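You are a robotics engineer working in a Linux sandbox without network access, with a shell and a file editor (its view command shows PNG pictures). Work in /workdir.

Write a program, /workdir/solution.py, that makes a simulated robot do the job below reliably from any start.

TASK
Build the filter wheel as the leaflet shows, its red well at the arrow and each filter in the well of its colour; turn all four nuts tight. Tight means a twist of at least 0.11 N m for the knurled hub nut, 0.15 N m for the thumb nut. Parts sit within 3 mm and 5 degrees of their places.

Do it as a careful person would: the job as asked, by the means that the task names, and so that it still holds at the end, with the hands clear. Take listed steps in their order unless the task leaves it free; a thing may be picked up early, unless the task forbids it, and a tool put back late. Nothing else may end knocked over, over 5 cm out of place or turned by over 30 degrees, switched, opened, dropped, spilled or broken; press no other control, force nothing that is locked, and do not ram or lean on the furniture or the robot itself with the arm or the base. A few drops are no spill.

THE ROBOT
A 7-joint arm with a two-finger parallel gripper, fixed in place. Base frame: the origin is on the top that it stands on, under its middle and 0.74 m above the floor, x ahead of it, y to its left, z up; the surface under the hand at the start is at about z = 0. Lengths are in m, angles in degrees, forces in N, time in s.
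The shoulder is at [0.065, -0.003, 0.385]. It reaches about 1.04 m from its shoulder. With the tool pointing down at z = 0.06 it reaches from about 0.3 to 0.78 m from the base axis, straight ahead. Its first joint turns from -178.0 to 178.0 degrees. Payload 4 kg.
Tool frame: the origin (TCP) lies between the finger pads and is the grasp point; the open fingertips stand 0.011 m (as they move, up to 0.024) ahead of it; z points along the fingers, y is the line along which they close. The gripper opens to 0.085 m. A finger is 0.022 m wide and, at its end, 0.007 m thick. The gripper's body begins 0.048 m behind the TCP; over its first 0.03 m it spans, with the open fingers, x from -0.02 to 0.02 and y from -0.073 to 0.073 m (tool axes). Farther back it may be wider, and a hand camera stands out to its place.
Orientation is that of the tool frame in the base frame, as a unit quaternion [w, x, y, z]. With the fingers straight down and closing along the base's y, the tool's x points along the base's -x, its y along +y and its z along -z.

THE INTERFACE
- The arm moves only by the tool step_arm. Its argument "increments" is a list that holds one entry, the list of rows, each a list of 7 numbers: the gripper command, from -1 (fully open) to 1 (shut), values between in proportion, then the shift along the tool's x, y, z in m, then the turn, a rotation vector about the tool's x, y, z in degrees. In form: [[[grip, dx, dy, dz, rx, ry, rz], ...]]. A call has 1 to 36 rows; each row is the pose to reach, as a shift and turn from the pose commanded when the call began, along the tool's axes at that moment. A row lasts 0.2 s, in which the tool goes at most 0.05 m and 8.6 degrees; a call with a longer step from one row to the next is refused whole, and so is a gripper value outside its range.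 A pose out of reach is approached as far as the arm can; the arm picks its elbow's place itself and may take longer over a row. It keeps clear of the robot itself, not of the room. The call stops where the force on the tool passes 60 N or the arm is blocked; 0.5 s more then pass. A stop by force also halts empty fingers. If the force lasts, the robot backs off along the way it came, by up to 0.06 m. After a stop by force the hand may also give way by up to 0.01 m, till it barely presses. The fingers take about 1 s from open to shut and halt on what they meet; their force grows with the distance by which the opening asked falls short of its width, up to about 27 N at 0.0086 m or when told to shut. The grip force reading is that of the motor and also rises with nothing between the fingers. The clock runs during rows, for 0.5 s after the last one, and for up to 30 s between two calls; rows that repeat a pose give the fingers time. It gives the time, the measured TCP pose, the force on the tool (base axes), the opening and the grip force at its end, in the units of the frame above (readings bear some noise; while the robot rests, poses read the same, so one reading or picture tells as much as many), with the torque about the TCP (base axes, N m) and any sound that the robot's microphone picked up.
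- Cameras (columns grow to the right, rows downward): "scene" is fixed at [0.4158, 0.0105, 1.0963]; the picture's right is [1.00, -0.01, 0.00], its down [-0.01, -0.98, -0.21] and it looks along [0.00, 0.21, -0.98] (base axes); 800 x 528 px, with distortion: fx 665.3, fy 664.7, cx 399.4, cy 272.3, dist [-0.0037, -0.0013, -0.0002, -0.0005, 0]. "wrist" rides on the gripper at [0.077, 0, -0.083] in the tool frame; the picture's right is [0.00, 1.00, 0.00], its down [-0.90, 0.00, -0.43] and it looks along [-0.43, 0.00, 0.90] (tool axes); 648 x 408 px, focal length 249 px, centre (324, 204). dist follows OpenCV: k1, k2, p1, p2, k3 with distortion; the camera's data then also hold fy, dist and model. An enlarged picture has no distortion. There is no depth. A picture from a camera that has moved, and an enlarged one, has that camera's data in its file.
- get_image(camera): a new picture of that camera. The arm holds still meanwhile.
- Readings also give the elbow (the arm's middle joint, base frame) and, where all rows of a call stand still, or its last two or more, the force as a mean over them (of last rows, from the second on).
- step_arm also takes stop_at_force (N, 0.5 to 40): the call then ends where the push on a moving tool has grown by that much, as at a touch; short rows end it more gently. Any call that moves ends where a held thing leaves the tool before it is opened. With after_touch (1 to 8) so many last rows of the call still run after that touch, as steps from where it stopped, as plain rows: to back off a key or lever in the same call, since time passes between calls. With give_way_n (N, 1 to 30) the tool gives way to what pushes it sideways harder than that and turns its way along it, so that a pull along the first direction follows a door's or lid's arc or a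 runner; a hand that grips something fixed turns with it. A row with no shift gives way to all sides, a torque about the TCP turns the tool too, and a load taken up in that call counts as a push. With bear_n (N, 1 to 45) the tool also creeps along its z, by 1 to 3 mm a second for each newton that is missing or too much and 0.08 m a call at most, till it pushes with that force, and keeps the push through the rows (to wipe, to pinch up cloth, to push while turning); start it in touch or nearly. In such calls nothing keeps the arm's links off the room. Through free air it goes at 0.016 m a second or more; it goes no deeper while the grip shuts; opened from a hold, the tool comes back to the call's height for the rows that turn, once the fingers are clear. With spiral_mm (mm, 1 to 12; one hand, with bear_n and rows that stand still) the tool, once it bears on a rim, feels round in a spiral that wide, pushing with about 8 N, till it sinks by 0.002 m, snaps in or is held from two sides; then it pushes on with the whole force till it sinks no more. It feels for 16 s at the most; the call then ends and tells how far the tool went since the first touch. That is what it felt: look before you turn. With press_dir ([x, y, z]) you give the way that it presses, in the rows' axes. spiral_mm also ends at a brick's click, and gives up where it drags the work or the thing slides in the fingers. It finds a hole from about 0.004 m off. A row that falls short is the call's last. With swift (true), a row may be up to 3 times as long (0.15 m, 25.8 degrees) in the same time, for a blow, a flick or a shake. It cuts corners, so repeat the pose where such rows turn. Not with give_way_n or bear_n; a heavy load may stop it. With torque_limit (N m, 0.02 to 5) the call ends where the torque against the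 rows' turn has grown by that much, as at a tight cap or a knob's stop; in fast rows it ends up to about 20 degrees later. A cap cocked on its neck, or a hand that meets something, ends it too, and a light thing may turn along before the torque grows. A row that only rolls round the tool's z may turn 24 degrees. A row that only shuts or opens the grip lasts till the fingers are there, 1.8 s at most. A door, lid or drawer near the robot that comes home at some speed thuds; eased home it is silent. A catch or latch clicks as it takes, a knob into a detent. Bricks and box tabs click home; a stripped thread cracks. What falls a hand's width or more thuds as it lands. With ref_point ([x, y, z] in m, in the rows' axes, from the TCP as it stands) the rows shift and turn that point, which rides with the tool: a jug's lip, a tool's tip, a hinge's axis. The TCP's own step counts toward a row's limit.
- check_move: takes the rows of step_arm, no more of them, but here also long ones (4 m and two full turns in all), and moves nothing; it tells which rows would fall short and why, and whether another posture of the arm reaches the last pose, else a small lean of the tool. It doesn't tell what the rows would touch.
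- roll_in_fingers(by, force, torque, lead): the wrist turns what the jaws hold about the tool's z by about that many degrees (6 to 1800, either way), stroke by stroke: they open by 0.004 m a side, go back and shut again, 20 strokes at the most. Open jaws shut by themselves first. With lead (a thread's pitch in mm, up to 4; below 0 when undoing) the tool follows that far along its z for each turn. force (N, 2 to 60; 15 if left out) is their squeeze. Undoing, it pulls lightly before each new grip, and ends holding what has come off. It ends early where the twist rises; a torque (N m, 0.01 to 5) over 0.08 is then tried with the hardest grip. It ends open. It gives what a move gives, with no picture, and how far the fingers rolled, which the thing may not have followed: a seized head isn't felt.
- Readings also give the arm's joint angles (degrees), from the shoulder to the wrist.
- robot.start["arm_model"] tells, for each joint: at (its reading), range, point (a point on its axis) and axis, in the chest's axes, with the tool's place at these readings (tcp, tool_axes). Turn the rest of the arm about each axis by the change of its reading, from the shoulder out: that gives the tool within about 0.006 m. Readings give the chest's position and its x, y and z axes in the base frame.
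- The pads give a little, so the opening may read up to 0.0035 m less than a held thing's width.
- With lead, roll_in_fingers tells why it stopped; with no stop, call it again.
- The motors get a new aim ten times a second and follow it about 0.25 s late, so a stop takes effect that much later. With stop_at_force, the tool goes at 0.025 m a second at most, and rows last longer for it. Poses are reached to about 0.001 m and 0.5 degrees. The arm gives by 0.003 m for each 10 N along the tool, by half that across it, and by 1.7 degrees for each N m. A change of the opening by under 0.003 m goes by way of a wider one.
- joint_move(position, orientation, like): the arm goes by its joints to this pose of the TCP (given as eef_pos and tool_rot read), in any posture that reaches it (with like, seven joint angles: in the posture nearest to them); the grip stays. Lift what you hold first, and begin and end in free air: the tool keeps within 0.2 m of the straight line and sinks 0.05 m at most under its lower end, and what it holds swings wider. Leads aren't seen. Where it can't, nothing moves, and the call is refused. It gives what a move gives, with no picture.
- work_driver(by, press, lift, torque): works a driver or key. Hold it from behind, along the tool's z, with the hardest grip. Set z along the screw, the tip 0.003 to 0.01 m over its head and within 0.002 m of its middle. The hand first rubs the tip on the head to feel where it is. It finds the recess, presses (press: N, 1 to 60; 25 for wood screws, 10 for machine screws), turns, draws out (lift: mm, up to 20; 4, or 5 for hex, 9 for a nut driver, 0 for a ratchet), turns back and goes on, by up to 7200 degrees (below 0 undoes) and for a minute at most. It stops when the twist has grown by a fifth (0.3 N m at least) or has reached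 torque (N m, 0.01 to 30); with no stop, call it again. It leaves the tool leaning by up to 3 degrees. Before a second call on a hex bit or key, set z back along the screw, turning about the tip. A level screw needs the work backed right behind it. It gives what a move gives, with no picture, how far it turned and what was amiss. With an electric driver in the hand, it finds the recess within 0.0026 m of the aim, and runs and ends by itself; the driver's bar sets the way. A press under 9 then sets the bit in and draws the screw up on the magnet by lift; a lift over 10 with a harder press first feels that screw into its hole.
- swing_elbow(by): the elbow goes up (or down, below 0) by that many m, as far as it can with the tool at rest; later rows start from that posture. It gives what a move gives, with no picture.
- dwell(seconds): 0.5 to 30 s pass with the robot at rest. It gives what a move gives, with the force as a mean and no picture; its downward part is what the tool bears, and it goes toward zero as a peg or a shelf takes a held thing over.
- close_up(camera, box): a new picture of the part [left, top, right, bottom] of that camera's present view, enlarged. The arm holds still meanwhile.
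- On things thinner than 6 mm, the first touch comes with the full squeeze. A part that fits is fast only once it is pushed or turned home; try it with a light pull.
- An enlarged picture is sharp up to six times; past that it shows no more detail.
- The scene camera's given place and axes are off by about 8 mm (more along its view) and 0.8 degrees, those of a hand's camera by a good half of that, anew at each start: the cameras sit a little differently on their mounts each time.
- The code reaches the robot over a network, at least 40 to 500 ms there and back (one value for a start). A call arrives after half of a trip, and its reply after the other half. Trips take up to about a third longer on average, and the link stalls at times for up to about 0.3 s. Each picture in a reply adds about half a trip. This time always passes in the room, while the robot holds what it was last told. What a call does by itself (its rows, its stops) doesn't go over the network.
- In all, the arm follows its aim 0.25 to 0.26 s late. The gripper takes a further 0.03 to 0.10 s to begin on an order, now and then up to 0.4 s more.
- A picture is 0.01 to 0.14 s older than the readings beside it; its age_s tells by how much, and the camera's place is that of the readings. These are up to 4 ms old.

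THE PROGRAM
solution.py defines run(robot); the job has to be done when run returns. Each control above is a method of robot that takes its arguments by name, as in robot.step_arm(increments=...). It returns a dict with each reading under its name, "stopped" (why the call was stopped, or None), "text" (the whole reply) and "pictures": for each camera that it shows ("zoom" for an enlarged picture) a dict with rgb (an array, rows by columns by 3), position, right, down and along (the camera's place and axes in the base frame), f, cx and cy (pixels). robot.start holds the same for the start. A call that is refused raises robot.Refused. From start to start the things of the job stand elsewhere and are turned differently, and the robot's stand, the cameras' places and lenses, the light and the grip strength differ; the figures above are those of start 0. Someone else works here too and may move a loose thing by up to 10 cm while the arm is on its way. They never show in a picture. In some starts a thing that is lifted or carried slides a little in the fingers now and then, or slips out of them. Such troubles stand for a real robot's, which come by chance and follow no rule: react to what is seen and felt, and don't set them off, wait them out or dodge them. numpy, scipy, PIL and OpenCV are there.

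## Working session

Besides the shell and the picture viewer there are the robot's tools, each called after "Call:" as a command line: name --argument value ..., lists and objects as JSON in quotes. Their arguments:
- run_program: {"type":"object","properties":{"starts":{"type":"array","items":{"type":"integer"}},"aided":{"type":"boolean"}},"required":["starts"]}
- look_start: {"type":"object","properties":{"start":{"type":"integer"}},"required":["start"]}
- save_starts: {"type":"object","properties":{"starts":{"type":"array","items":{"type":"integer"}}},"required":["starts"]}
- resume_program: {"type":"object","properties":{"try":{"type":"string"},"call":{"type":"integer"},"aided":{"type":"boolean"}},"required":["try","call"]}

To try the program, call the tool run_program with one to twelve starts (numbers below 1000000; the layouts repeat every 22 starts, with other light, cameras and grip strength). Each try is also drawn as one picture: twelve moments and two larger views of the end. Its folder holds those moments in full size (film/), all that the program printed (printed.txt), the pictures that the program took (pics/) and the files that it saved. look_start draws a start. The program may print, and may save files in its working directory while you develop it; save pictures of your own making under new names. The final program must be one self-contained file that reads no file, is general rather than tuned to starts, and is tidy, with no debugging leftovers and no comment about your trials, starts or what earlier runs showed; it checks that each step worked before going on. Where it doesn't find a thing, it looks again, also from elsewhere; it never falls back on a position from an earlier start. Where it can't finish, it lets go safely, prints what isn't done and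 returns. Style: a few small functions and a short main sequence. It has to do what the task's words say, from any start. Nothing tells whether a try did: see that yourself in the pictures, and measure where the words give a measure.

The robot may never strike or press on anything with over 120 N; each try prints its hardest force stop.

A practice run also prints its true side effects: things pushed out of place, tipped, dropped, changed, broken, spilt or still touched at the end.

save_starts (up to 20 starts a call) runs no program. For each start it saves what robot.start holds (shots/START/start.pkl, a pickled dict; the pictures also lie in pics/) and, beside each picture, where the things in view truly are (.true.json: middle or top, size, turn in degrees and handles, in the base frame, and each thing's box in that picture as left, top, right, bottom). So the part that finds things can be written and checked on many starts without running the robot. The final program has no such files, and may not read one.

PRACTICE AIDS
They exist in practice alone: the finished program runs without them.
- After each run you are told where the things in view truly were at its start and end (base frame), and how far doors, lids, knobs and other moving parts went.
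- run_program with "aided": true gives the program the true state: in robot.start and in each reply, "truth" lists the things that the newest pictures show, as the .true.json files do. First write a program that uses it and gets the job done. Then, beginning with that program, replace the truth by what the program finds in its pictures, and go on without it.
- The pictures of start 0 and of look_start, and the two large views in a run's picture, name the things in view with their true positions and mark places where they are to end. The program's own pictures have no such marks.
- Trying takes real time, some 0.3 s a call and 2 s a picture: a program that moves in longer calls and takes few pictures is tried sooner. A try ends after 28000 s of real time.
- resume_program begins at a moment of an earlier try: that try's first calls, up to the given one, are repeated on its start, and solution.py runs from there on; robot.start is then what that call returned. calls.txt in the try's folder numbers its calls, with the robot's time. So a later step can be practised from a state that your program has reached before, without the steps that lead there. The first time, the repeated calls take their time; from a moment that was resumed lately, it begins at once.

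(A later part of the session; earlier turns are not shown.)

Call:
run_program --starts '[102,103,104,105,106,107,108,109,111,112,113,114]'

```text
start 102: the program ran to its end; ended at 1746 s after 801 calls; force stops 0; side effects: none; picture: runs/016_start102/film.png
truly, at the start (base frame, m): wheel base middle [0.449, 0.306, 0.035], turned -2.0 degrees; bronze bush middle [0.63, 0.239, 0.006], turned 44.0 degrees; filter wheel middle [0.13, 0.338, 0.009], turned 116.0 degrees; filter cell middle [0.671, 0.177, 0.008], turned 161.0 degrees; filter cell middle [0.52, 0.442, 0.008], turned 29.0 degrees; filter cell middle [0.849, 0.087, 0.008], turned -174.0 degrees; filter cell middle [0.793, 0.199, 0.008], turned -106.0 degrees; filter cell middle [0.385, 0.153, 0.008], turned -26.0 degrees; filter cell middle [0.449, 0.111, 0.008], turned -93.0 degrees; clamp disc middle [0.11, 0.486, 0.007], turned -55.0 degrees; spacer sleeve middle [0.266, 0.208, 0.019], turned -89.0 degrees; spacer sleeve middle [0.327, 0.475, 0.019], turned 59.0 degrees; spacer sleeve middle [0.46, 0.441, 0.019], turned 62.0 degrees; wheel cover middle [0.669, 0.394, 0.009], turned -10.0 degrees; knurled hub nut middle [0.333, 0.058, 0.006], turned 27.0 degrees; thumb nut middle [0.821, 0.49, 0.007], turned -113.0 degrees
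truly, at the end (base frame, m): wheel base middle [0.446, 0.304, 0.035], turned -1.0 degrees; filter wheel middle [0.446, 0.303, 0.037], turned -1.0 degrees; filter cell middle [0.445, 0.259, 0.039], turned -127.0 degrees; filter cell middle [0.484, 0.28, 0.039], turned -44.0 degrees; filter cell middle [0.484, 0.324, 0.039], turned -164.0 degrees; filter cell middle [0.447, 0.347, 0.039], turned -33.0 degrees; filter cell middle [0.409, 0.325, 0.039], turned -82.0 degrees; filter cell middle [0.408, 0.281, 0.039], turned -81.0 degrees; clamp disc middle [0.446, 0.303, 0.053], turned -105.0 degrees; spacer sleeve middle [0.371, 0.249, 0.034], turned -76.0 degrees; spacer sleeve middle [0.448, 0.38, 0.034], turned 99.0 degrees; spacer sleeve middle [0.521, 0.247, 0.035], turned -102.0 degrees; wheel cover middle [0.446, 0.314, 0.062], turned -1.0 degrees; knurled hub nut middle [0.446, 0.303, 0.066], turned 64.0 degrees; thumb nut middle [0.37, 0.249, 0.064], turned -41.0 degrees; thumb nut middle [0.263, 0.338, 0.011], turned 80.0 degrees
green cell: a move ended short (stopped in row 1: the held thing left the tool; the commanded pose is now the measured one) 175.9 [0.642 0.241 0.09 ] 0.0
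yellow cell: it slid in the fingers 230.9 [0.487 0.284 0.119] 0.0274
thumb nut: a move ended short (stopped in row 1: the held thing left the tool; the commanded pose is now the measured one) 845.0 [0.65  0.04  0.087] 0.0002
thumb nut: a move ended short (stopped in row 1: the held thing left the tool; the commanded pose is now the measured one) 895.3 [0.629 0.393 0.087] 0.0
thumb nut: it slid in the fingers 1133.3 [0.374 0.252 0.114] 0.0213
thumb nut: a move ended short (None) 1188.4 [0.369 0.246 0.134] 0.021
thumb nut: it does not go in 1239.0 [0.37  0.25  0.139] 0.021
thumb nut: it is no longer where it was seen 1258.2 [0.286 0.24  0.049] 0.0329
thumb nut: it is no longer where it was seen 1270.2 [0.287 0.242 0.046] 0.0329
thumb nut: it does not go in 1312.4 [0.371 0.247 0.141] 0.0211
thumb nut: it does not go in 1360.0 [0.371 0.249 0.139] 0.0213
thumb nut: a move ended short (stopped in row 1: the held thing left the tool; the commanded pose is now the measured one) 1386.6 [0.287 0.241 0.089] 0.0
Stopped at the thumb nut: it is nowhere to be found. Not done: thumb nut

start 103: the program ran to its end; ended at 1564 s after 551 calls; force stops 0; side effects: none; picture: runs/016_start103/film.png
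truly, at the start (base frame, m): wheel base middle [0.421, 0.007, 0.035], turned -41.0 degrees; bronze bush middle [0.535, -0.134, 0.006], turned 35.0 degrees; filter wheel middle [0.255, 0.149, 0.009], turned -29.0 degrees; filter cell middle [0.33, -0.226, 0.008], turned 168.0 degrees; filter cell middle [0.596, 0.032, 0.008], turned 10.0 degrees; filter cell middle [0.368, -0.145, 0.008], turned 6.0 degrees; filter cell middle [0.637, -0.409, 0.008], turned -42.0 degrees; filter cell middle [0.64, -0.263, 0.008], turned -21.0 degrees; filter cell middle [0.46, -0.302, 0.008], turned -21.0 degrees; clamp disc middle [0.146, 0.246, 0.007], turned -66.0 degrees; spacer sleeve middle [0.36, 0.347, 0.019], turned -120.0 degrees; spacer sleeve middle [0.318, 0.339, 0.019], turned -52.0 degrees; wheel cover middle [0.663, -0.097, 0.009], turned -43.0 degrees; knurled hub nut middle [0.289, -0.054, 0.006], turned 160.0 degrees; thumb nut middle [0.465, -0.15, 0.007], turned -60.0 degrees; thumb nut middle [0.75, -0.271, 0.007], turned -78.0 degrees
truly, at the end (base frame, m): wheel base middle [0.421, 0.005, 0.035], turned -40.0 degrees; filter wheel middle [0.42, 0.004, 0.037], turned -39.0 degrees; filter cell middle [0.392, -0.03, 0.039], turned -100.0 degrees; filter cell middle [0.436, -0.037, 0.039], turned -62.0 degrees; filter cell middle [0.463, -0.003, 0.039], turned 23.0 degrees; filter cell middle [0.448, 0.039, 0.039], turned 44.0 degrees; filter cell middle [0.404, 0.045, 0.039], turned -66.0 degrees; filter cell middle [0.376, 0.011, 0.039], turned 4.0 degrees; clamp disc middle [0.42, 0.004, 0.053], turned -72.0 degrees; spacer sleeve middle [0.327, 0.01, 0.034], turned -171.0 degrees; spacer sleeve middle [0.47, 0.064, 0.034], turned -59.0 degrees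; spacer sleeve middle [0.442, -0.086, 0.034], turned 161.0 degrees; wheel cover middle [0.427, 0.013, 0.062], turned -40.0 degrees; knurled hub nut middle [0.42, 0.004, 0.066], turned 150.0 degrees; thumb nut middle [0.442, -0.086, 0.064], turned -72.0 degrees; thumb nut middle [0.327, 0.01, 0.064], turned -80.0 degrees
wheel: a move ended short (stopped in row 1: the held thing left the tool; the commanded pose is now the measured one) 159.9 [0.267 0.259 0.095] 0.0
white cell: a move ended short (stopped in row 2: the held thing left the tool; the commanded pose is now the measured one) 304.6 [ 0.466 -0.281  0.095] 0.0
The filter wheel is built.

start 104: the program ran to its end; ended at 1455 s after 539 calls; force stops 0; side effects: none; picture: runs/016_start104/film.png
truly, at the start (base frame, m): wheel base middle [0.465, 0.296, 0.035], turned 1.0 degrees; bronze bush middle [0.479, 0.089, 0.006], turned -35.0 degrees; filter wheel middle [0.22, 0.347, 0.009], turned 121.0 degrees; filter cell middle [0.798, 0.345, 0.008], turned 94.0 degrees; filter cell middle [0.504, 0.453, 0.008], turned -46.0 degrees; filter cell middle [0.447, 0.147, 0.008], turned -54.0 degrees; filter cell middle [0.784, 0.242, 0.008], turned -15.0 degrees; filter cell middle [0.676, 0.199, 0.008], turned 171.0 degrees; filter cell middle [0.597, 0.156, 0.008], turned 34.0 degrees; clamp disc middle [0.026, 0.326, 0.007], turned 134.0 degrees; spacer sleeve middle [0.102, 0.379, 0.019], turned 33.0 degrees; spacer sleeve middle [0.112, 0.48, 0.019], turned -30.0 degrees; spacer sleeve middle [0.346, 0.447, 0.019], turned 151.0 degrees; wheel cover middle [0.675, 0.411, 0.009], turned 0.0 degrees; knurled hub nut middle [0.391, 0.147, 0.006], turned 91.0 degrees; thumb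 nut middle [0.656, 0.254, 0.007], turned 90.0 degrees
truly, at the end (base frame, m): wheel base middle [0.464, 0.295, 0.035], turned 2.0 degrees; filter wheel middle [0.464, 0.294, 0.037], turned 1.0 degrees; filter cell middle [0.465, 0.25, 0.039], turned 160.0 degrees; filter cell middle [0.502, 0.272, 0.039], turned -118.0 degrees; filter cell middle [0.501, 0.316, 0.039], turned -45.0 degrees; filter cell middle [0.463, 0.337, 0.039], turned 59.0 degrees; filter cell middle [0.425, 0.315, 0.039], turned 124.0 degrees; filter cell middle [0.426, 0.271, 0.039], turned 49.0 degrees; clamp disc middle [0.464, 0.294, 0.053], turned 73.0 degrees; spacer sleeve middle [0.54, 0.241, 0.034], turned -102.0 degrees; spacer sleeve middle [0.462, 0.371, 0.034], turned -21.0 degrees; spacer sleeve middle [0.391, 0.236, 0.034], turned 80.0 degrees; wheel cover middle [0.464, 0.304, 0.062], turned 2.0 degrees; knurled hub nut middle [0.464, 0.293, 0.066], turned 107.0 degrees; thumb nut middle [0.461, 0.371, 0.064], turned 89.0 degrees; thumb nut middle [0.54, 0.241, 0.064], turned -17.0 degrees
yellow cell: it is no longer where it was seen 151.4 [0.503 0.454 0.05 ] 0.0385
spacer: a move ended short (None) 626.1 [0.461 0.371 0.134] 0.0147
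The filter wheel is built.

start 105: the program ran to its end; ended at 1143 s after 584 calls; force stops 0; side effects: none; picture: runs/016_start105/film.png
truly, at the start (base frame, m): wheel base middle [0.388, 0.211, 0.035], turned -101.0 degrees; bronze bush middle [0.318, 0.379, 0.006], turned -2.0 degrees; filter wheel middle [0.165, 0.323, 0.009], turned -2.0 degrees; filter cell middle [0.772, 0.412, 0.008], turned 107.0 degrees; filter cell middle [0.825, 0.194, 0.008], turned -75.0 degrees; filter cell middle [0.753, 0.226, 0.008], turned 153.0 degrees; filter cell middle [0.617, 0.174, 0.008], turned 139.0 degrees; filter cell middle [0.606, 0.02, 0.008], turned 10.0 degrees; filter cell middle [0.467, 0.366, 0.008], turned -165.0 degrees; clamp disc middle [-0.023, 0.306, 0.007], turned -47.0 degrees; spacer sleeve middle [0.245, 0.415, 0.019], turned -64.0 degrees; spacer sleeve middle [0.425, 0.433, 0.019], turned 37.0 degrees; spacer sleeve middle [0.044, 0.473, 0.019], turned -48.0 degrees; wheel cover middle [0.611, 0.364, 0.009], turned -4.0 degrees; knurled hub nut middle [0.069, 0.358, 0.006], turned 173.0 degrees; thumb nut middle [0.725, 0.157, 0.007], turned -180.0 degrees
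truly, at the end (base frame, m): wheel base middle [0.388, 0.211, 0.035], turned -102.0 degrees; filter wheel middle [0.386, 0.212, 0.037], turned -102.0 degrees; filter cell middle [0.343, 0.221, 0.039], turned 63.0 degrees; filter cell middle [0.357, 0.179, 0.039], turned -43.0 degrees; filter cell middle [0.4, 0.17, 0.039], turned -114.0 degrees; filter cell middle [0.43, 0.202, 0.039], turned 106.0 degrees; filter cell middle [0.415, 0.244, 0.039], turned 54.0 degrees; filter cell middle [0.372, 0.254, 0.039], turned -101.0 degrees; clamp disc middle [0.386, 0.211, 0.053], turned -119.0 degrees; spacer sleeve middle [0.318, 0.148, 0.035], turned -87.0 degrees; spacer sleeve middle [0.464, 0.196, 0.034], turned -78.0 degrees; spacer sleeve middle [0.348, 0.296, 0.035], turned -25.0 degrees; wheel cover middle [0.398, 0.209, 0.062], turned -102.0 degrees; knurled hub nut middle [0.387, 0.211, 0.066], turned 122.0 degrees; thumb nut middle [0.648, 0.288, 0.011], turned -87.0 degrees; thumb nut middle [0.463, 0.196, 0.064], turned 118.0 degrees
red cell: it is no longer where it was seen 276.7 [0.549 0.293 0.049] 0.0384
red cell: it is no longer where it was seen 287.9 [0.549 0.293 0.048] 0.0377
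thumb nut: a move ended short (stopped in row 1: the held thing left the tool; the commanded pose is now the measured one) 812.5 [0.767 0.291 0.088] 0.0
thumb nut: a move ended short (stopped in row 1: the held thing left the tool; the commanded pose is now the measured one) 830.8 [0.724 0.159 0.089] 0.0
thumb nut: a move ended short (stopped in row 2: the held thing left the tool; the commanded pose is now the measured one) 848.6 [0.652 0.117 0.09 ] 0.0
Stopped at the thumb nut: it is nowhere to be found. Not done: thumb nut, thumb nut

start 106: the program ran to its end; ended at 1572 s after 511 calls; force stops 0; side effects: none; picture: runs/016_start106/film.png
truly, at the start (base frame, m): wheel base middle [0.435, -0.009, 0.035], turned -42.0 degrees; bronze bush middle [0.285, -0.111, 0.006], turned 53.0 degrees; filter wheel middle [0.231, 0.142, 0.009], turned -43.0 degrees; filter cell middle [0.313, -0.206, 0.008], turned 17.0 degrees; filter cell middle [0.77, -0.35, 0.008], turned -47.0 degrees; filter cell middle [0.686, -0.346, 0.008], turned -104.0 degrees; filter cell middle [0.397, -0.224, 0.008], turned 145.0 degrees; filter cell middle [0.373, -0.17, 0.008], turned -134.0 degrees; filter cell middle [0.584, -0.362, 0.008], turned 168.0 degrees; spacer sleeve middle [0.263, 0.042, 0.019], turned 180.0 degrees; spacer sleeve middle [0.55, 0.113, 0.019], turned 8.0 degrees; spacer sleeve middle [0.155, 0.353, 0.019], turned 69.0 degrees; wheel cover middle [0.697, -0.157, 0.009], turned -130.0 degrees; knurled hub nut middle [0.398, 0.323, 0.006], turned -71.0 degrees; thumb nut middle [0.467, -0.18, 0.007], turned 54.0 degrees; thumb nut middle [0.586, -0.045, 0.007], turned 157.0 degrees
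truly, at the end (base frame, m): wheel base middle [0.435, -0.009, 0.035], turned -42.0 degrees; filter wheel middle [0.434, -0.011, 0.037], turned -42.0 degrees; filter cell middle [0.405, -0.044, 0.039], turned 105.0 degrees; filter cell middle [0.447, -0.052, 0.039], turned -91.0 degrees; filter cell middle [0.477, -0.019, 0.039], turned -87.0 degrees; filter cell middle [0.463, 0.022, 0.039], turned -135.0 degrees; filter cell middle [0.42, 0.031, 0.039], turned -178.0 degrees; filter cell middle [0.391, -0.003, 0.039], turned -171.0 degrees; clamp disc middle [0.433, -0.011, 0.053], turned -73.0 degrees; spacer sleeve middle [0.341, -0.002, 0.034], turned 151.0 degrees; spacer sleeve middle [0.453, -0.102, 0.034], turned -84.0 degrees; spacer sleeve middle [0.486, 0.048, 0.034], turned 25.0 degrees; wheel cover middle [0.441, -0.001, 0.062], turned -42.0 degrees; knurled hub nut middle [0.434, -0.011, 0.066], turned -32.0 degrees; thumb nut middle [0.341, -0.002, 0.064], turned 42.0 degrees; thumb nut middle [0.486, 0.048, 0.064], turned 102.0 degrees
The filter wheel is built.

start 107: the program ran to its end; ended at 1143 s after 468 calls; force stops 0; side effects: none; picture: runs/016_start107/film.png
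truly, at the start (base frame, m): wheel base middle [0.387, 0.316, 0.035], turned 0.0 degrees; bronze bush middle [0.072, 0.447, 0.006], turned 135.0 degrees; filter wheel middle [0.178, 0.298, 0.009], turned 21.0 degrees; filter cell middle [0.635, 0.156, 0.008], turned 129.0 degrees; filter cell middle [0.672, 0.069, 0.008], turned -59.0 degrees; filter cell middle [0.474, 0.118, 0.008], turned 113.0 degrees; filter cell middle [0.898, 0.397, 0.008], turned -110.0 degrees; filter cell middle [0.747, 0.11, 0.008], turned -90.0 degrees; filter cell middle [0.644, 0.243, 0.008], turned -5.0 degrees; clamp disc middle [-0.018, 0.393, 0.007], turned 92.0 degrees; spacer sleeve middle [0.464, 0.455, 0.019], turned -145.0 degrees; spacer sleeve middle [0.345, 0.167, 0.019], turned -131.0 degrees; spacer sleeve middle [0.239, 0.44, 0.019], turned -10.0 degrees; wheel cover middle [0.633, 0.378, 0.009], turned 2.0 degrees; knurled hub nut middle [0.189, 0.468, 0.006], turned -176.0 degrees; thumb nut middle [0.855, 0.202, 0.007], turned -86.0 degrees
truly, at the end (base frame, m): wheel base middle [0.388, 0.317, 0.035], turned 0.0 degrees; filter wheel middle [0.388, 0.315, 0.037], turned 0.0 degrees; filter cell middle [0.388, 0.271, 0.039], turned -160.0 degrees; filter cell middle [0.426, 0.293, 0.039], turned -98.0 degrees; filter cell middle [0.426, 0.337, 0.039], turned 126.0 degrees; filter cell middle [0.388, 0.359, 0.039], turned -47.0 degrees; filter cell middle [0.35, 0.337, 0.039], turned -132.0 degrees; filter cell middle [0.35, 0.293, 0.039], turned 0.0 degrees; clamp disc middle [0.388, 0.316, 0.053], turned 43.0 degrees; spacer sleeve middle [0.313, 0.26, 0.035], turned -165.0 degrees; spacer sleeve middle [0.388, 0.393, 0.035], turned -67.0 degrees; spacer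 sleeve middle [0.463, 0.26, 0.035], turned -107.0 degrees; wheel cover middle [0.389, 0.326, 0.062], turned 0.0 degrees; knurled hub nut middle [0.388, 0.315, 0.066], turned 177.0 degrees; thumb nut middle [0.388, 0.394, 0.065], turned -126.0 degrees; thumb nut middle [0.763, 0.51, 0.007], turned -78.0 degrees
thumb nut: a move ended short (stopped in row 1: the held thing left the tool; the commanded pose is now the measured one) 718.8 [0.85  0.201 0.091] 0.0001
thumb nut: it slid in the fingers 772.7 [0.386 0.393 0.115] 0.0213
thumb nut: it is no longer where it was seen 791.0 [0.444 0.462 0.045] 0.0335
Stopped at the thumb nut: the nut did not run down and come tight. Not done: thumb nut, thumb nut, thumb nut

start 108: the program ran to its end; ended at 1504 s after 772 calls; force stops 0; side effects: none; picture: runs/016_start108/film.png
truly, at the start (base frame, m): wheel base middle [0.45, 0.291, 0.035], turned 0.0 degrees; bronze bush middle [0.653, 0.161, 0.006], turned 94.0 degrees; filter wheel middle [0.239, 0.348, 0.009], turned -152.0 degrees; filter cell middle [0.523, 0.122, 0.008], turned -86.0 degrees; filter cell middle [0.457, 0.423, 0.008], turned 172.0 degrees; filter cell middle [0.433, 0.137, 0.008], turned 102.0 degrees; filter cell middle [0.93, 0.38, 0.008], turned 100.0 degrees; filter cell middle [0.633, 0.226, 0.008], turned 124.0 degrees; filter cell middle [0.51, 0.448, 0.008], turned -14.0 degrees; clamp disc middle [0.066, 0.397, 0.007], turned 84.0 degrees; spacer sleeve middle [-0.033, 0.309, 0.019], turned 133.0 degrees; spacer sleeve middle [0.323, 0.469, 0.019], turned 128.0 degrees; wheel cover middle [0.655, 0.406, 0.009], turned 3.0 degrees; knurled hub nut middle [0.391, 0.437, 0.006], turned 118.0 degrees; thumb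 nut middle [0.791, 0.378, 0.007], turned -7.0 degrees; thumb nut middle [0.783, 0.17, 0.007], turned -80.0 degrees
truly, at the end (base frame, m): wheel base middle [0.45, 0.291, 0.035], turned 0.0 degrees; filter wheel middle [0.45, 0.29, 0.037], turned 0.0 degrees; filter cell middle [0.45, 0.246, 0.039], turned -11.0 degrees; filter cell middle [0.489, 0.268, 0.039], turned 85.0 degrees; filter cell middle [0.488, 0.312, 0.039], turned 112.0 degrees; filter cell middle [0.45, 0.334, 0.039], turned -157.0 degrees; filter cell middle [0.411, 0.312, 0.039], turned 71.0 degrees; filter cell middle [0.413, 0.268, 0.039], turned -27.0 degrees; clamp disc middle [0.45, 0.289, 0.053], turned 35.0 degrees; spacer sleeve middle [0.524, 0.235, 0.035], turned -56.0 degrees; spacer sleeve middle [0.375, 0.234, 0.034], turned 104.0 degrees; spacer sleeve middle [0.449, 0.368, 0.034], turned 112.0 degrees; wheel cover middle [0.45, 0.301, 0.062], turned 0.0 degrees; knurled hub nut middle [0.45, 0.29, 0.066], turned 104.0 degrees; thumb nut middle [0.45, 0.368, 0.064], turned 2.0 degrees; thumb nut middle [0.595, 0.27, 0.007], turned -85.0 degrees
white cell: it slid in the fingers 223.1 [0.41  0.268 0.119] 0.0277
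blue cell: stopped in row 2: the held thing left the tool; the commanded pose is now the measured one 302.5 [0.684 0.271 0.042] 0.0
thumb nut: a move ended short (stopped in row 1: the held thing left the tool; the commanded pose is now the measured one) 1182.2 [0.78  0.169 0.091] 0.0003
thumb nut: it slid in the fingers 1223.0 [0.526 0.234 0.117] 0.0227
thumb nut: it does not go in 1266.9 [0.524 0.235 0.139] 0.0221
thumb nut: it does not go in 1307.1 [0.526 0.236 0.14 ] 0.0214
thumb nut: it is no longer where it was seen 1323.5 [0.595 0.273 0.047] 0.0334
thumb nut: the fingers missed it 1336.6 [0.595 0.271 0.028] 0.0212
thumb nut: it is no longer where it was seen 1346.8 [0.596 0.272 0.046] 0.0327
thumb nut: it is no longer where it was seen 1357.8 [0.595 0.272 0.047] 0.0325
thumb nut: it does not go in 1392.0 [0.525 0.236 0.141] 0.0229
thumb nut: it does not go in 1434.0 [0.526 0.234 0.139] 0.0228
thumb nut: it is no longer where it was seen 1451.0 [0.596 0.27  0.046] 0.0326
thumb nut: it does not go in 1487.4 [0.523 0.235 0.139] 0.0212
Stopped at the thumb nut: it failed again and again. Not done: thumb nut

start 109: the program ran to its end; ended at 1755 s after 817 calls; force stops 0; side effects: none; picture: runs/016_start109/film.png
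truly, at the start (base frame, m): wheel base middle [0.45, 0.242, 0.035], turned 0.0 degrees; bronze bush middle [0.275, 0.086, 0.006], turned -144.0 degrees; filter wheel middle [0.224, 0.254, 0.009], turned 3.0 degrees; filter cell middle [0.6, 0.184, 0.008], turned 73.0 degrees; filter cell middle [0.898, 0.174, 0.008], turned 176.0 degrees; filter cell middle [0.512, 0.394, 0.008], turned 177.0 degrees; filter cell middle [0.65, 0.155, 0.008], turned -89.0 degrees; filter cell middle [0.681, 0.018, 0.008], turned 113.0 degrees; filter cell middle [0.261, 0.15, 0.008], turned 56.0 degrees; clamp disc middle [0.057, 0.328, 0.007], turned -110.0 degrees; spacer sleeve middle [0.27, 0.382, 0.019], turned -127.0 degrees; spacer sleeve middle [0.319, 0.421, 0.019], turned 166.0 degrees; spacer sleeve middle [0.178, 0.394, 0.019], turned -123.0 degrees; wheel cover middle [0.675, 0.361, 0.009], turned 0.0 degrees; knurled hub nut middle [0.349, 0.085, 0.006], turned 55.0 degrees; thumb nut middle [0.898, 0.084, 0.007], turned -159.0 degrees
truly, at the end (base frame, m): wheel base middle [0.45, 0.24, 0.035], turned -1.0 degrees; filter wheel middle [0.451, 0.239, 0.037], turned -1.0 degrees; filter cell middle [0.449, 0.194, 0.039], turned 146.0 degrees; filter cell middle [0.488, 0.216, 0.039], turned 164.0 degrees; filter cell middle [0.489, 0.26, 0.039], turned 166.0 degrees; filter cell middle [0.452, 0.283, 0.039], turned -13.0 degrees; filter cell middle [0.413, 0.262, 0.039], turned 81.0 degrees; filter cell middle [0.412, 0.218, 0.039], turned 60.0 degrees; clamp disc middle [0.451, 0.24, 0.053], turned -169.0 degrees; spacer sleeve middle [0.375, 0.184, 0.034], turned -166.0 degrees; spacer sleeve middle [0.451, 0.317, 0.034], turned -157.0 degrees; spacer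 sleeve middle [0.525, 0.183, 0.035], turned 122.0 degrees; wheel cover middle [0.451, 0.25, 0.062], turned -1.0 degrees; knurled hub nut middle [0.45, 0.239, 0.066], turned 68.0 degrees; thumb nut middle [0.451, 0.317, 0.064], turned -163.0 degrees; thumb nut middle [0.375, 0.185, 0.064], turned -83.0 degrees
bush: a move ended short (stopped in row 6: the held thing left the tool; the commanded pose is now the measured one) 86.1 [0.416 0.078 0.044] 0.0001
red cell: a move ended short (stopped in row 8: the held thing left the tool; the commanded pose is now the measured one) 268.3 [0.532 0.219 0.152] 0.0001
white cell: it is no longer where it was seen 320.0 [0.261 0.15  0.048] 0.0385
white cell: it slid in the fingers 350.7 [0.412 0.218 0.12 ] 0.0273
thumb nut: a move ended short (stopped in row 1: the held thing left the tool; the commanded pose is now the measured one) 1150.5 [0.661 0.341 0.089] 0.0003
thumb nut: it slid in the fingers 1387.1 [0.525 0.183 0.118] 0.0222
thumb nut: it does not go in 1436.2 [0.524 0.183 0.14 ] 0.0212
thumb nut: it slid in the fingers 1466.4 [0.525 0.183 0.117] 0.0213
thumb nut: the fingers missed it 1491.0 [0.604 0.172 0.028] 0.021
thumb nut: it does not go in 1533.3 [0.525 0.183 0.14 ] 0.0228
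thumb nut: it is no longer where it was seen 1553.8 [0.591 0.208 0.047] 0.0328
thumb nut: it is no longer where it was seen 1566.8 [0.59  0.208 0.047] 0.0325
thumb nut: it is no longer where it was seen 1579.6 [0.592 0.209 0.047] 0.033
thumb nut: it slid in the fingers 1603.0 [0.525 0.183 0.116] 0.0228
thumb nut: it slid in the fingers 1635.6 [0.527 0.183 0.116] 0.0213
thumb nut: it does not go in 1685.2 [0.525 0.183 0.14 ] 0.0227
thumb nut: it does not go in 1735.4 [0.525 0.183 0.14 ] 0.023
Stopped at the thumb nut: it failed again and again. Not done: thumb nut

start 111: the program ran to its end; ended at 1439 s after 478 calls; force stops 0; side effects: none; picture: runs/016_start111/film.png
truly, at the start (base frame, m): wheel base middle [0.493, -0.075, 0.035], turned -46.0 degrees; bronze bush middle [0.511, 0.136, 0.006], turned 0.0 degrees; filter wheel middle [0.337, 0.085, 0.009], turned -5.0 degrees; filter cell middle [0.534, -0.467, 0.008], turned -128.0 degrees; filter cell middle [0.28, -0.151, 0.008], turned -100.0 degrees; filter cell middle [0.606, 0.023, 0.008], turned -89.0 degrees; filter cell middle [0.357, -0.237, 0.008], turned 10.0 degrees; filter cell middle [0.69, -0.419, 0.008], turned -178.0 degrees; filter cell middle [0.583, -0.256, 0.008], turned 48.0 degrees; clamp disc middle [0.335, 0.341, 0.007], turned -48.0 degrees; spacer sleeve middle [0.546, 0.079, 0.019], turned -124.0 degrees; spacer sleeve middle [0.364, -0.167, 0.019], turned -133.0 degrees; spacer sleeve middle [0.307, 0.22, 0.019], turned -69.0 degrees; wheel cover middle [0.725, -0.163, 0.009], turned -38.0 degrees; knurled hub nut middle [0.426, 0.18, 0.006], turned 160.0 degrees; thumb nut middle [0.883, -0.322, 0.007], turned 67.0 degrees
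truly, at the end (base frame, m): wheel base middle [0.493, -0.075, 0.035], turned -46.0 degrees; filter wheel middle [0.492, -0.076, 0.037], turned -46.0 degrees; filter cell middle [0.461, -0.107, 0.039], turned -42.0 degrees; filter cell middle [0.503, -0.119, 0.039], turned -144.0 degrees; filter cell middle [0.534, -0.088, 0.039], turned -108.0 degrees; filter cell middle [0.524, -0.046, 0.039], turned 89.0 degrees; filter cell middle [0.482, -0.034, 0.039], turned 135.0 degrees; filter cell middle [0.449, -0.064, 0.039], turned 55.0 degrees; clamp disc middle [0.492, -0.076, 0.053], turned -110.0 degrees; spacer sleeve middle [0.548, -0.023, 0.034], turned -139.0 degrees; spacer sleeve middle [0.504, -0.169, 0.034], turned 165.0 degrees; spacer sleeve middle [0.4, -0.06, 0.034], turned -122.0 degrees; wheel cover middle [0.499, -0.069, 0.062], turned -46.0 degrees; knurled hub nut middle [0.492, -0.076, 0.066], turned 124.0 degrees; thumb nut middle [0.401, -0.06, 0.064], turned -175.0 degrees; thumb nut middle [0.504, -0.169, 0.064], turned -87.0 degrees
The filter wheel is built.

start 112: the program ran to its end; ended at 132 s after 68 calls; force stops 0; side effects: none; picture: runs/016_start112/film.png
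truly, at the start (base frame, m): wheel base middle [0.449, 0.003, 0.035], turned -46.0 degrees; bronze bush middle [0.14, 0.016, 0.006], turned 17.0 degrees; filter wheel middle [0.256, 0.174, 0.009], turned -122.0 degrees; filter cell middle [0.478, -0.203, 0.008], turned 19.0 degrees; filter cell middle [0.357, 0.115, 0.008], turned -117.0 degrees; filter cell middle [0.462, -0.336, 0.008], turned -18.0 degrees; filter cell middle [0.542, -0.237, 0.008], turned -141.0 degrees; filter cell middle [0.538, -0.357, 0.008], turned 156.0 degrees; filter cell middle [0.421, -0.181, 0.008], turned 168.0 degrees; clamp disc middle [0.095, 0.263, 0.007], turned -165.0 degrees; spacer sleeve middle [0.283, -0.141, 0.019], turned 161.0 degrees; spacer sleeve middle [0.533, 0.149, 0.019], turned 33.0 degrees; spacer sleeve middle [0.372, 0.31, 0.019], turned -95.0 degrees; wheel cover middle [0.663, -0.091, 0.009], turned -48.0 degrees; knurled hub nut middle [0.51, -0.146, 0.006], turned 23.0 degrees; thumb nut middle [0.657, -0.283, 0.007], turned 173.0 degrees
truly, at the end (base frame, m): wheel base middle [0.449, 0.003, 0.035], turned -46.0 degrees; bronze bush middle [0.14, 0.016, 0.006], turned 17.0 degrees; filter wheel middle [0.256, 0.174, 0.009], turned -122.0 degrees; filter cell middle [0.478, -0.203, 0.008], turned 19.0 degrees; filter cell middle [0.357, 0.115, 0.008], turned -117.0 degrees; filter cell middle [0.462, -0.336, 0.008], turned -18.0 degrees; filter cell middle [0.542, -0.237, 0.008], turned -141.0 degrees; filter cell middle [0.538, -0.357, 0.008], turned 156.0 degrees; filter cell middle [0.421, -0.181, 0.008], turned 168.0 degrees; clamp disc middle [0.095, 0.263, 0.007], turned -165.0 degrees; spacer sleeve middle [0.283, -0.141, 0.019], turned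 161.0 degrees; spacer sleeve middle [0.533, 0.149, 0.019], turned 33.0 degrees; spacer sleeve middle [0.372, 0.31, 0.019], turned -95.0 degrees; wheel cover middle [0.663, -0.091, 0.009], turned -48.0 degrees; knurled hub nut middle [0.51, -0.146, 0.006], turned 23.0 degrees; thumb nut middle [0.657, -0.283, 0.007], turned 173.0 degrees
Stopped at the bush: it is nowhere to be found. Not done: bush, wheel, green cell, yellow cell, red cell, white cell, purple cell, blue cell, disc, hub nut, spacer, spacer, spacer, cover, thumb nut, thumb nut, thumb nut

start 113: the program ran to its end; ended at 1333 s after 461 calls; force stops 0; side effects: none; picture: runs/016_start113/film.png
truly, at the start (base frame, m): wheel base middle [0.425, 0.283, 0.035], turned 91.0 degrees; bronze bush middle [0.274, 0.405, 0.006], turned -8.0 degrees; filter wheel middle [0.198, 0.264, 0.009], turned -3.0 degrees; filter cell middle [0.603, 0.457, 0.008], turned 5.0 degrees; filter cell middle [0.713, 0.109, 0.008], turned -16.0 degrees; filter cell middle [0.472, 0.103, 0.008], turned -92.0 degrees; filter cell middle [0.858, 0.236, 0.008], turned -57.0 degrees; filter cell middle [0.584, 0.386, 0.008], turned -156.0 degrees; filter cell middle [0.531, 0.029, 0.008], turned -98.0 degrees; clamp disc middle [0.006, 0.408, 0.007], turned 87.0 degrees; spacer sleeve middle [0.37, 0.142, 0.019], turned -104.0 degrees; spacer sleeve middle [0.088, 0.326, 0.019], turned 123.0 degrees; spacer sleeve middle [0.516, 0.407, 0.019], turned 143.0 degrees; wheel cover middle [0.859, 0.385, 0.009], turned 163.0 degrees; knurled hub nut middle [0.536, 0.09, 0.006], turned -123.0 degrees; thumb nut middle [0.704, -0.008, 0.007], turned -83.0 degrees
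truly, at the end (base frame, m): wheel base middle [0.425, 0.282, 0.035], turned 91.0 degrees; filter wheel middle [0.426, 0.283, 0.037], turned 90.0 degrees; filter cell middle [0.47, 0.283, 0.039], turned -34.0 degrees; filter cell middle [0.448, 0.32, 0.039], turned 35.0 degrees; filter cell middle [0.404, 0.32, 0.039], turned 14.0 degrees; filter cell middle [0.383, 0.283, 0.039], turned -72.0 degrees; filter cell middle [0.405, 0.245, 0.039], turned -130.0 degrees; filter cell middle [0.448, 0.245, 0.039], turned 20.0 degrees; clamp disc middle [0.426, 0.283, 0.053], turned 27.0 degrees; spacer sleeve middle [0.483, 0.209, 0.034], turned 180.0 degrees; spacer sleeve middle [0.348, 0.281, 0.034], turned 38.0 degrees; spacer sleeve middle [0.479, 0.359, 0.034], turned 122.0 degrees; wheel cover middle [0.416, 0.283, 0.062], turned 91.0 degrees; knurled hub nut middle [0.426, 0.282, 0.066], turned -90.0 degrees; thumb nut middle [0.483, 0.209, 0.064], turned -78.0 degrees; thumb nut middle [0.348, 0.281, 0.064], turned -167.0 degrees
The filter wheel is built.

start 114: the program ran to its end; ended at 1582 s after 788 calls; force stops 0; side effects: none; picture: runs/016_start114/film.png
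truly, at the start (base frame, m): wheel base middle [0.45, 0.291, 0.035], turned 0.0 degrees; bronze bush middle [0.438, 0.109, 0.006], turned 155.0 degrees; filter wheel middle [0.234, 0.352, 0.009], turned 3.0 degrees; filter cell middle [0.423, 0.451, 0.008], turned 11.0 degrees; filter cell middle [0.56, 0.131, 0.008], turned 98.0 degrees; filter cell middle [0.713, 0.205, 0.008], turned 175.0 degrees; filter cell middle [0.767, 0.076, 0.008], turned 123.0 degrees; filter cell middle [0.848, 0.44, 0.008], turned 61.0 degrees; filter cell middle [0.607, 0.247, 0.008], turned -31.0 degrees; clamp disc middle [0.095, 0.297, 0.007], turned 160.0 degrees; spacer sleeve middle [0.478, 0.444, 0.019], turned -115.0 degrees; spacer sleeve middle [0.235, 0.452, 0.019], turned -94.0 degrees; spacer sleeve middle [0.357, 0.107, 0.019], turned 22.0 degrees; wheel cover middle [0.668, 0.389, 0.009], turned -8.0 degrees; knurled hub nut middle [0.365, 0.151, 0.006], turned 58.0 degrees; thumb nut middle [0.882, 0.282, 0.007], turned 168.0 degrees
truly, at the end (base frame, m): wheel base middle [0.45, 0.291, 0.035], turned 0.0 degrees; filter wheel middle [0.45, 0.289, 0.037], turned 0.0 degrees; filter cell middle [0.45, 0.245, 0.039], turned 58.0 degrees; filter cell middle [0.488, 0.268, 0.039], turned 52.0 degrees; filter cell middle [0.489, 0.312, 0.039], turned -173.0 degrees; filter cell middle [0.451, 0.333, 0.039], turned -156.0 degrees; filter cell middle [0.412, 0.312, 0.039], turned 0.0 degrees; filter cell middle [0.412, 0.268, 0.039], turned -29.0 degrees; clamp disc middle [0.45, 0.29, 0.053], turned 111.0 degrees; spacer sleeve middle [0.375, 0.235, 0.034], turned -123.0 degrees; spacer sleeve middle [0.449, 0.368, 0.034], turned -68.0 degrees; spacer sleeve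 middle [0.525, 0.235, 0.035], turned -34.0 degrees; wheel cover middle [0.451, 0.3, 0.062], turned 0.0 degrees; knurled hub nut middle [0.45, 0.29, 0.066], turned 49.0 degrees; thumb nut middle [0.45, 0.368, 0.064], turned -180.0 degrees; thumb nut middle [0.597, 0.27, 0.007], turned -161.0 degrees
white cell: it slid in the fingers 226.9 [0.413 0.268 0.121] 0.0273
purple cell: it is no longer where it was seen 273.6 [0.839 0.437 0.045] 0.038
thumb nut: stopped in row 1: the held thing left the tool; the commanded pose is now the measured one 782.0 [0.618 0.217 0.046] 0.0001
thumb nut: it does not go in 1276.9 [0.524 0.235 0.141] 0.0213
thumb nut: it slid in the fingers 1303.6 [0.523 0.235 0.116] 0.0214
thumb nut: it is no longer where it was seen 1320.0 [0.596 0.271 0.046] 0.0333
thumb nut: it does not go in 1357.4 [0.526 0.234 0.14 ] 0.021
thumb nut: it does not go in 1401.8 [0.525 0.235 0.14 ] 0.0213
thumb nut: it slid in the fingers 1429.8 [0.526 0.234 0.116] 0.021
thumb nut: it is no longer where it was seen 1447.9 [0.596 0.269 0.047] 0.0332
thumb nut: it slid in the fingers 1467.3 [0.525 0.235 0.116] 0.0208
thumb nut: the fingers missed it 1490.3 [0.596 0.271 0.029] 0.0212
thumb nut: it slid in the fingers 1510.1 [0.525 0.235 0.114] 0.0227
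thumb nut: it does not go in 1555.1 [0.525 0.234 0.14 ] 0.0227
thumb nut: it is no longer where it was seen 1572.4 [0.597 0.27  0.048] 0.0329
Stopped at the thumb nut: it failed again and again. Not done: thumb nut
```

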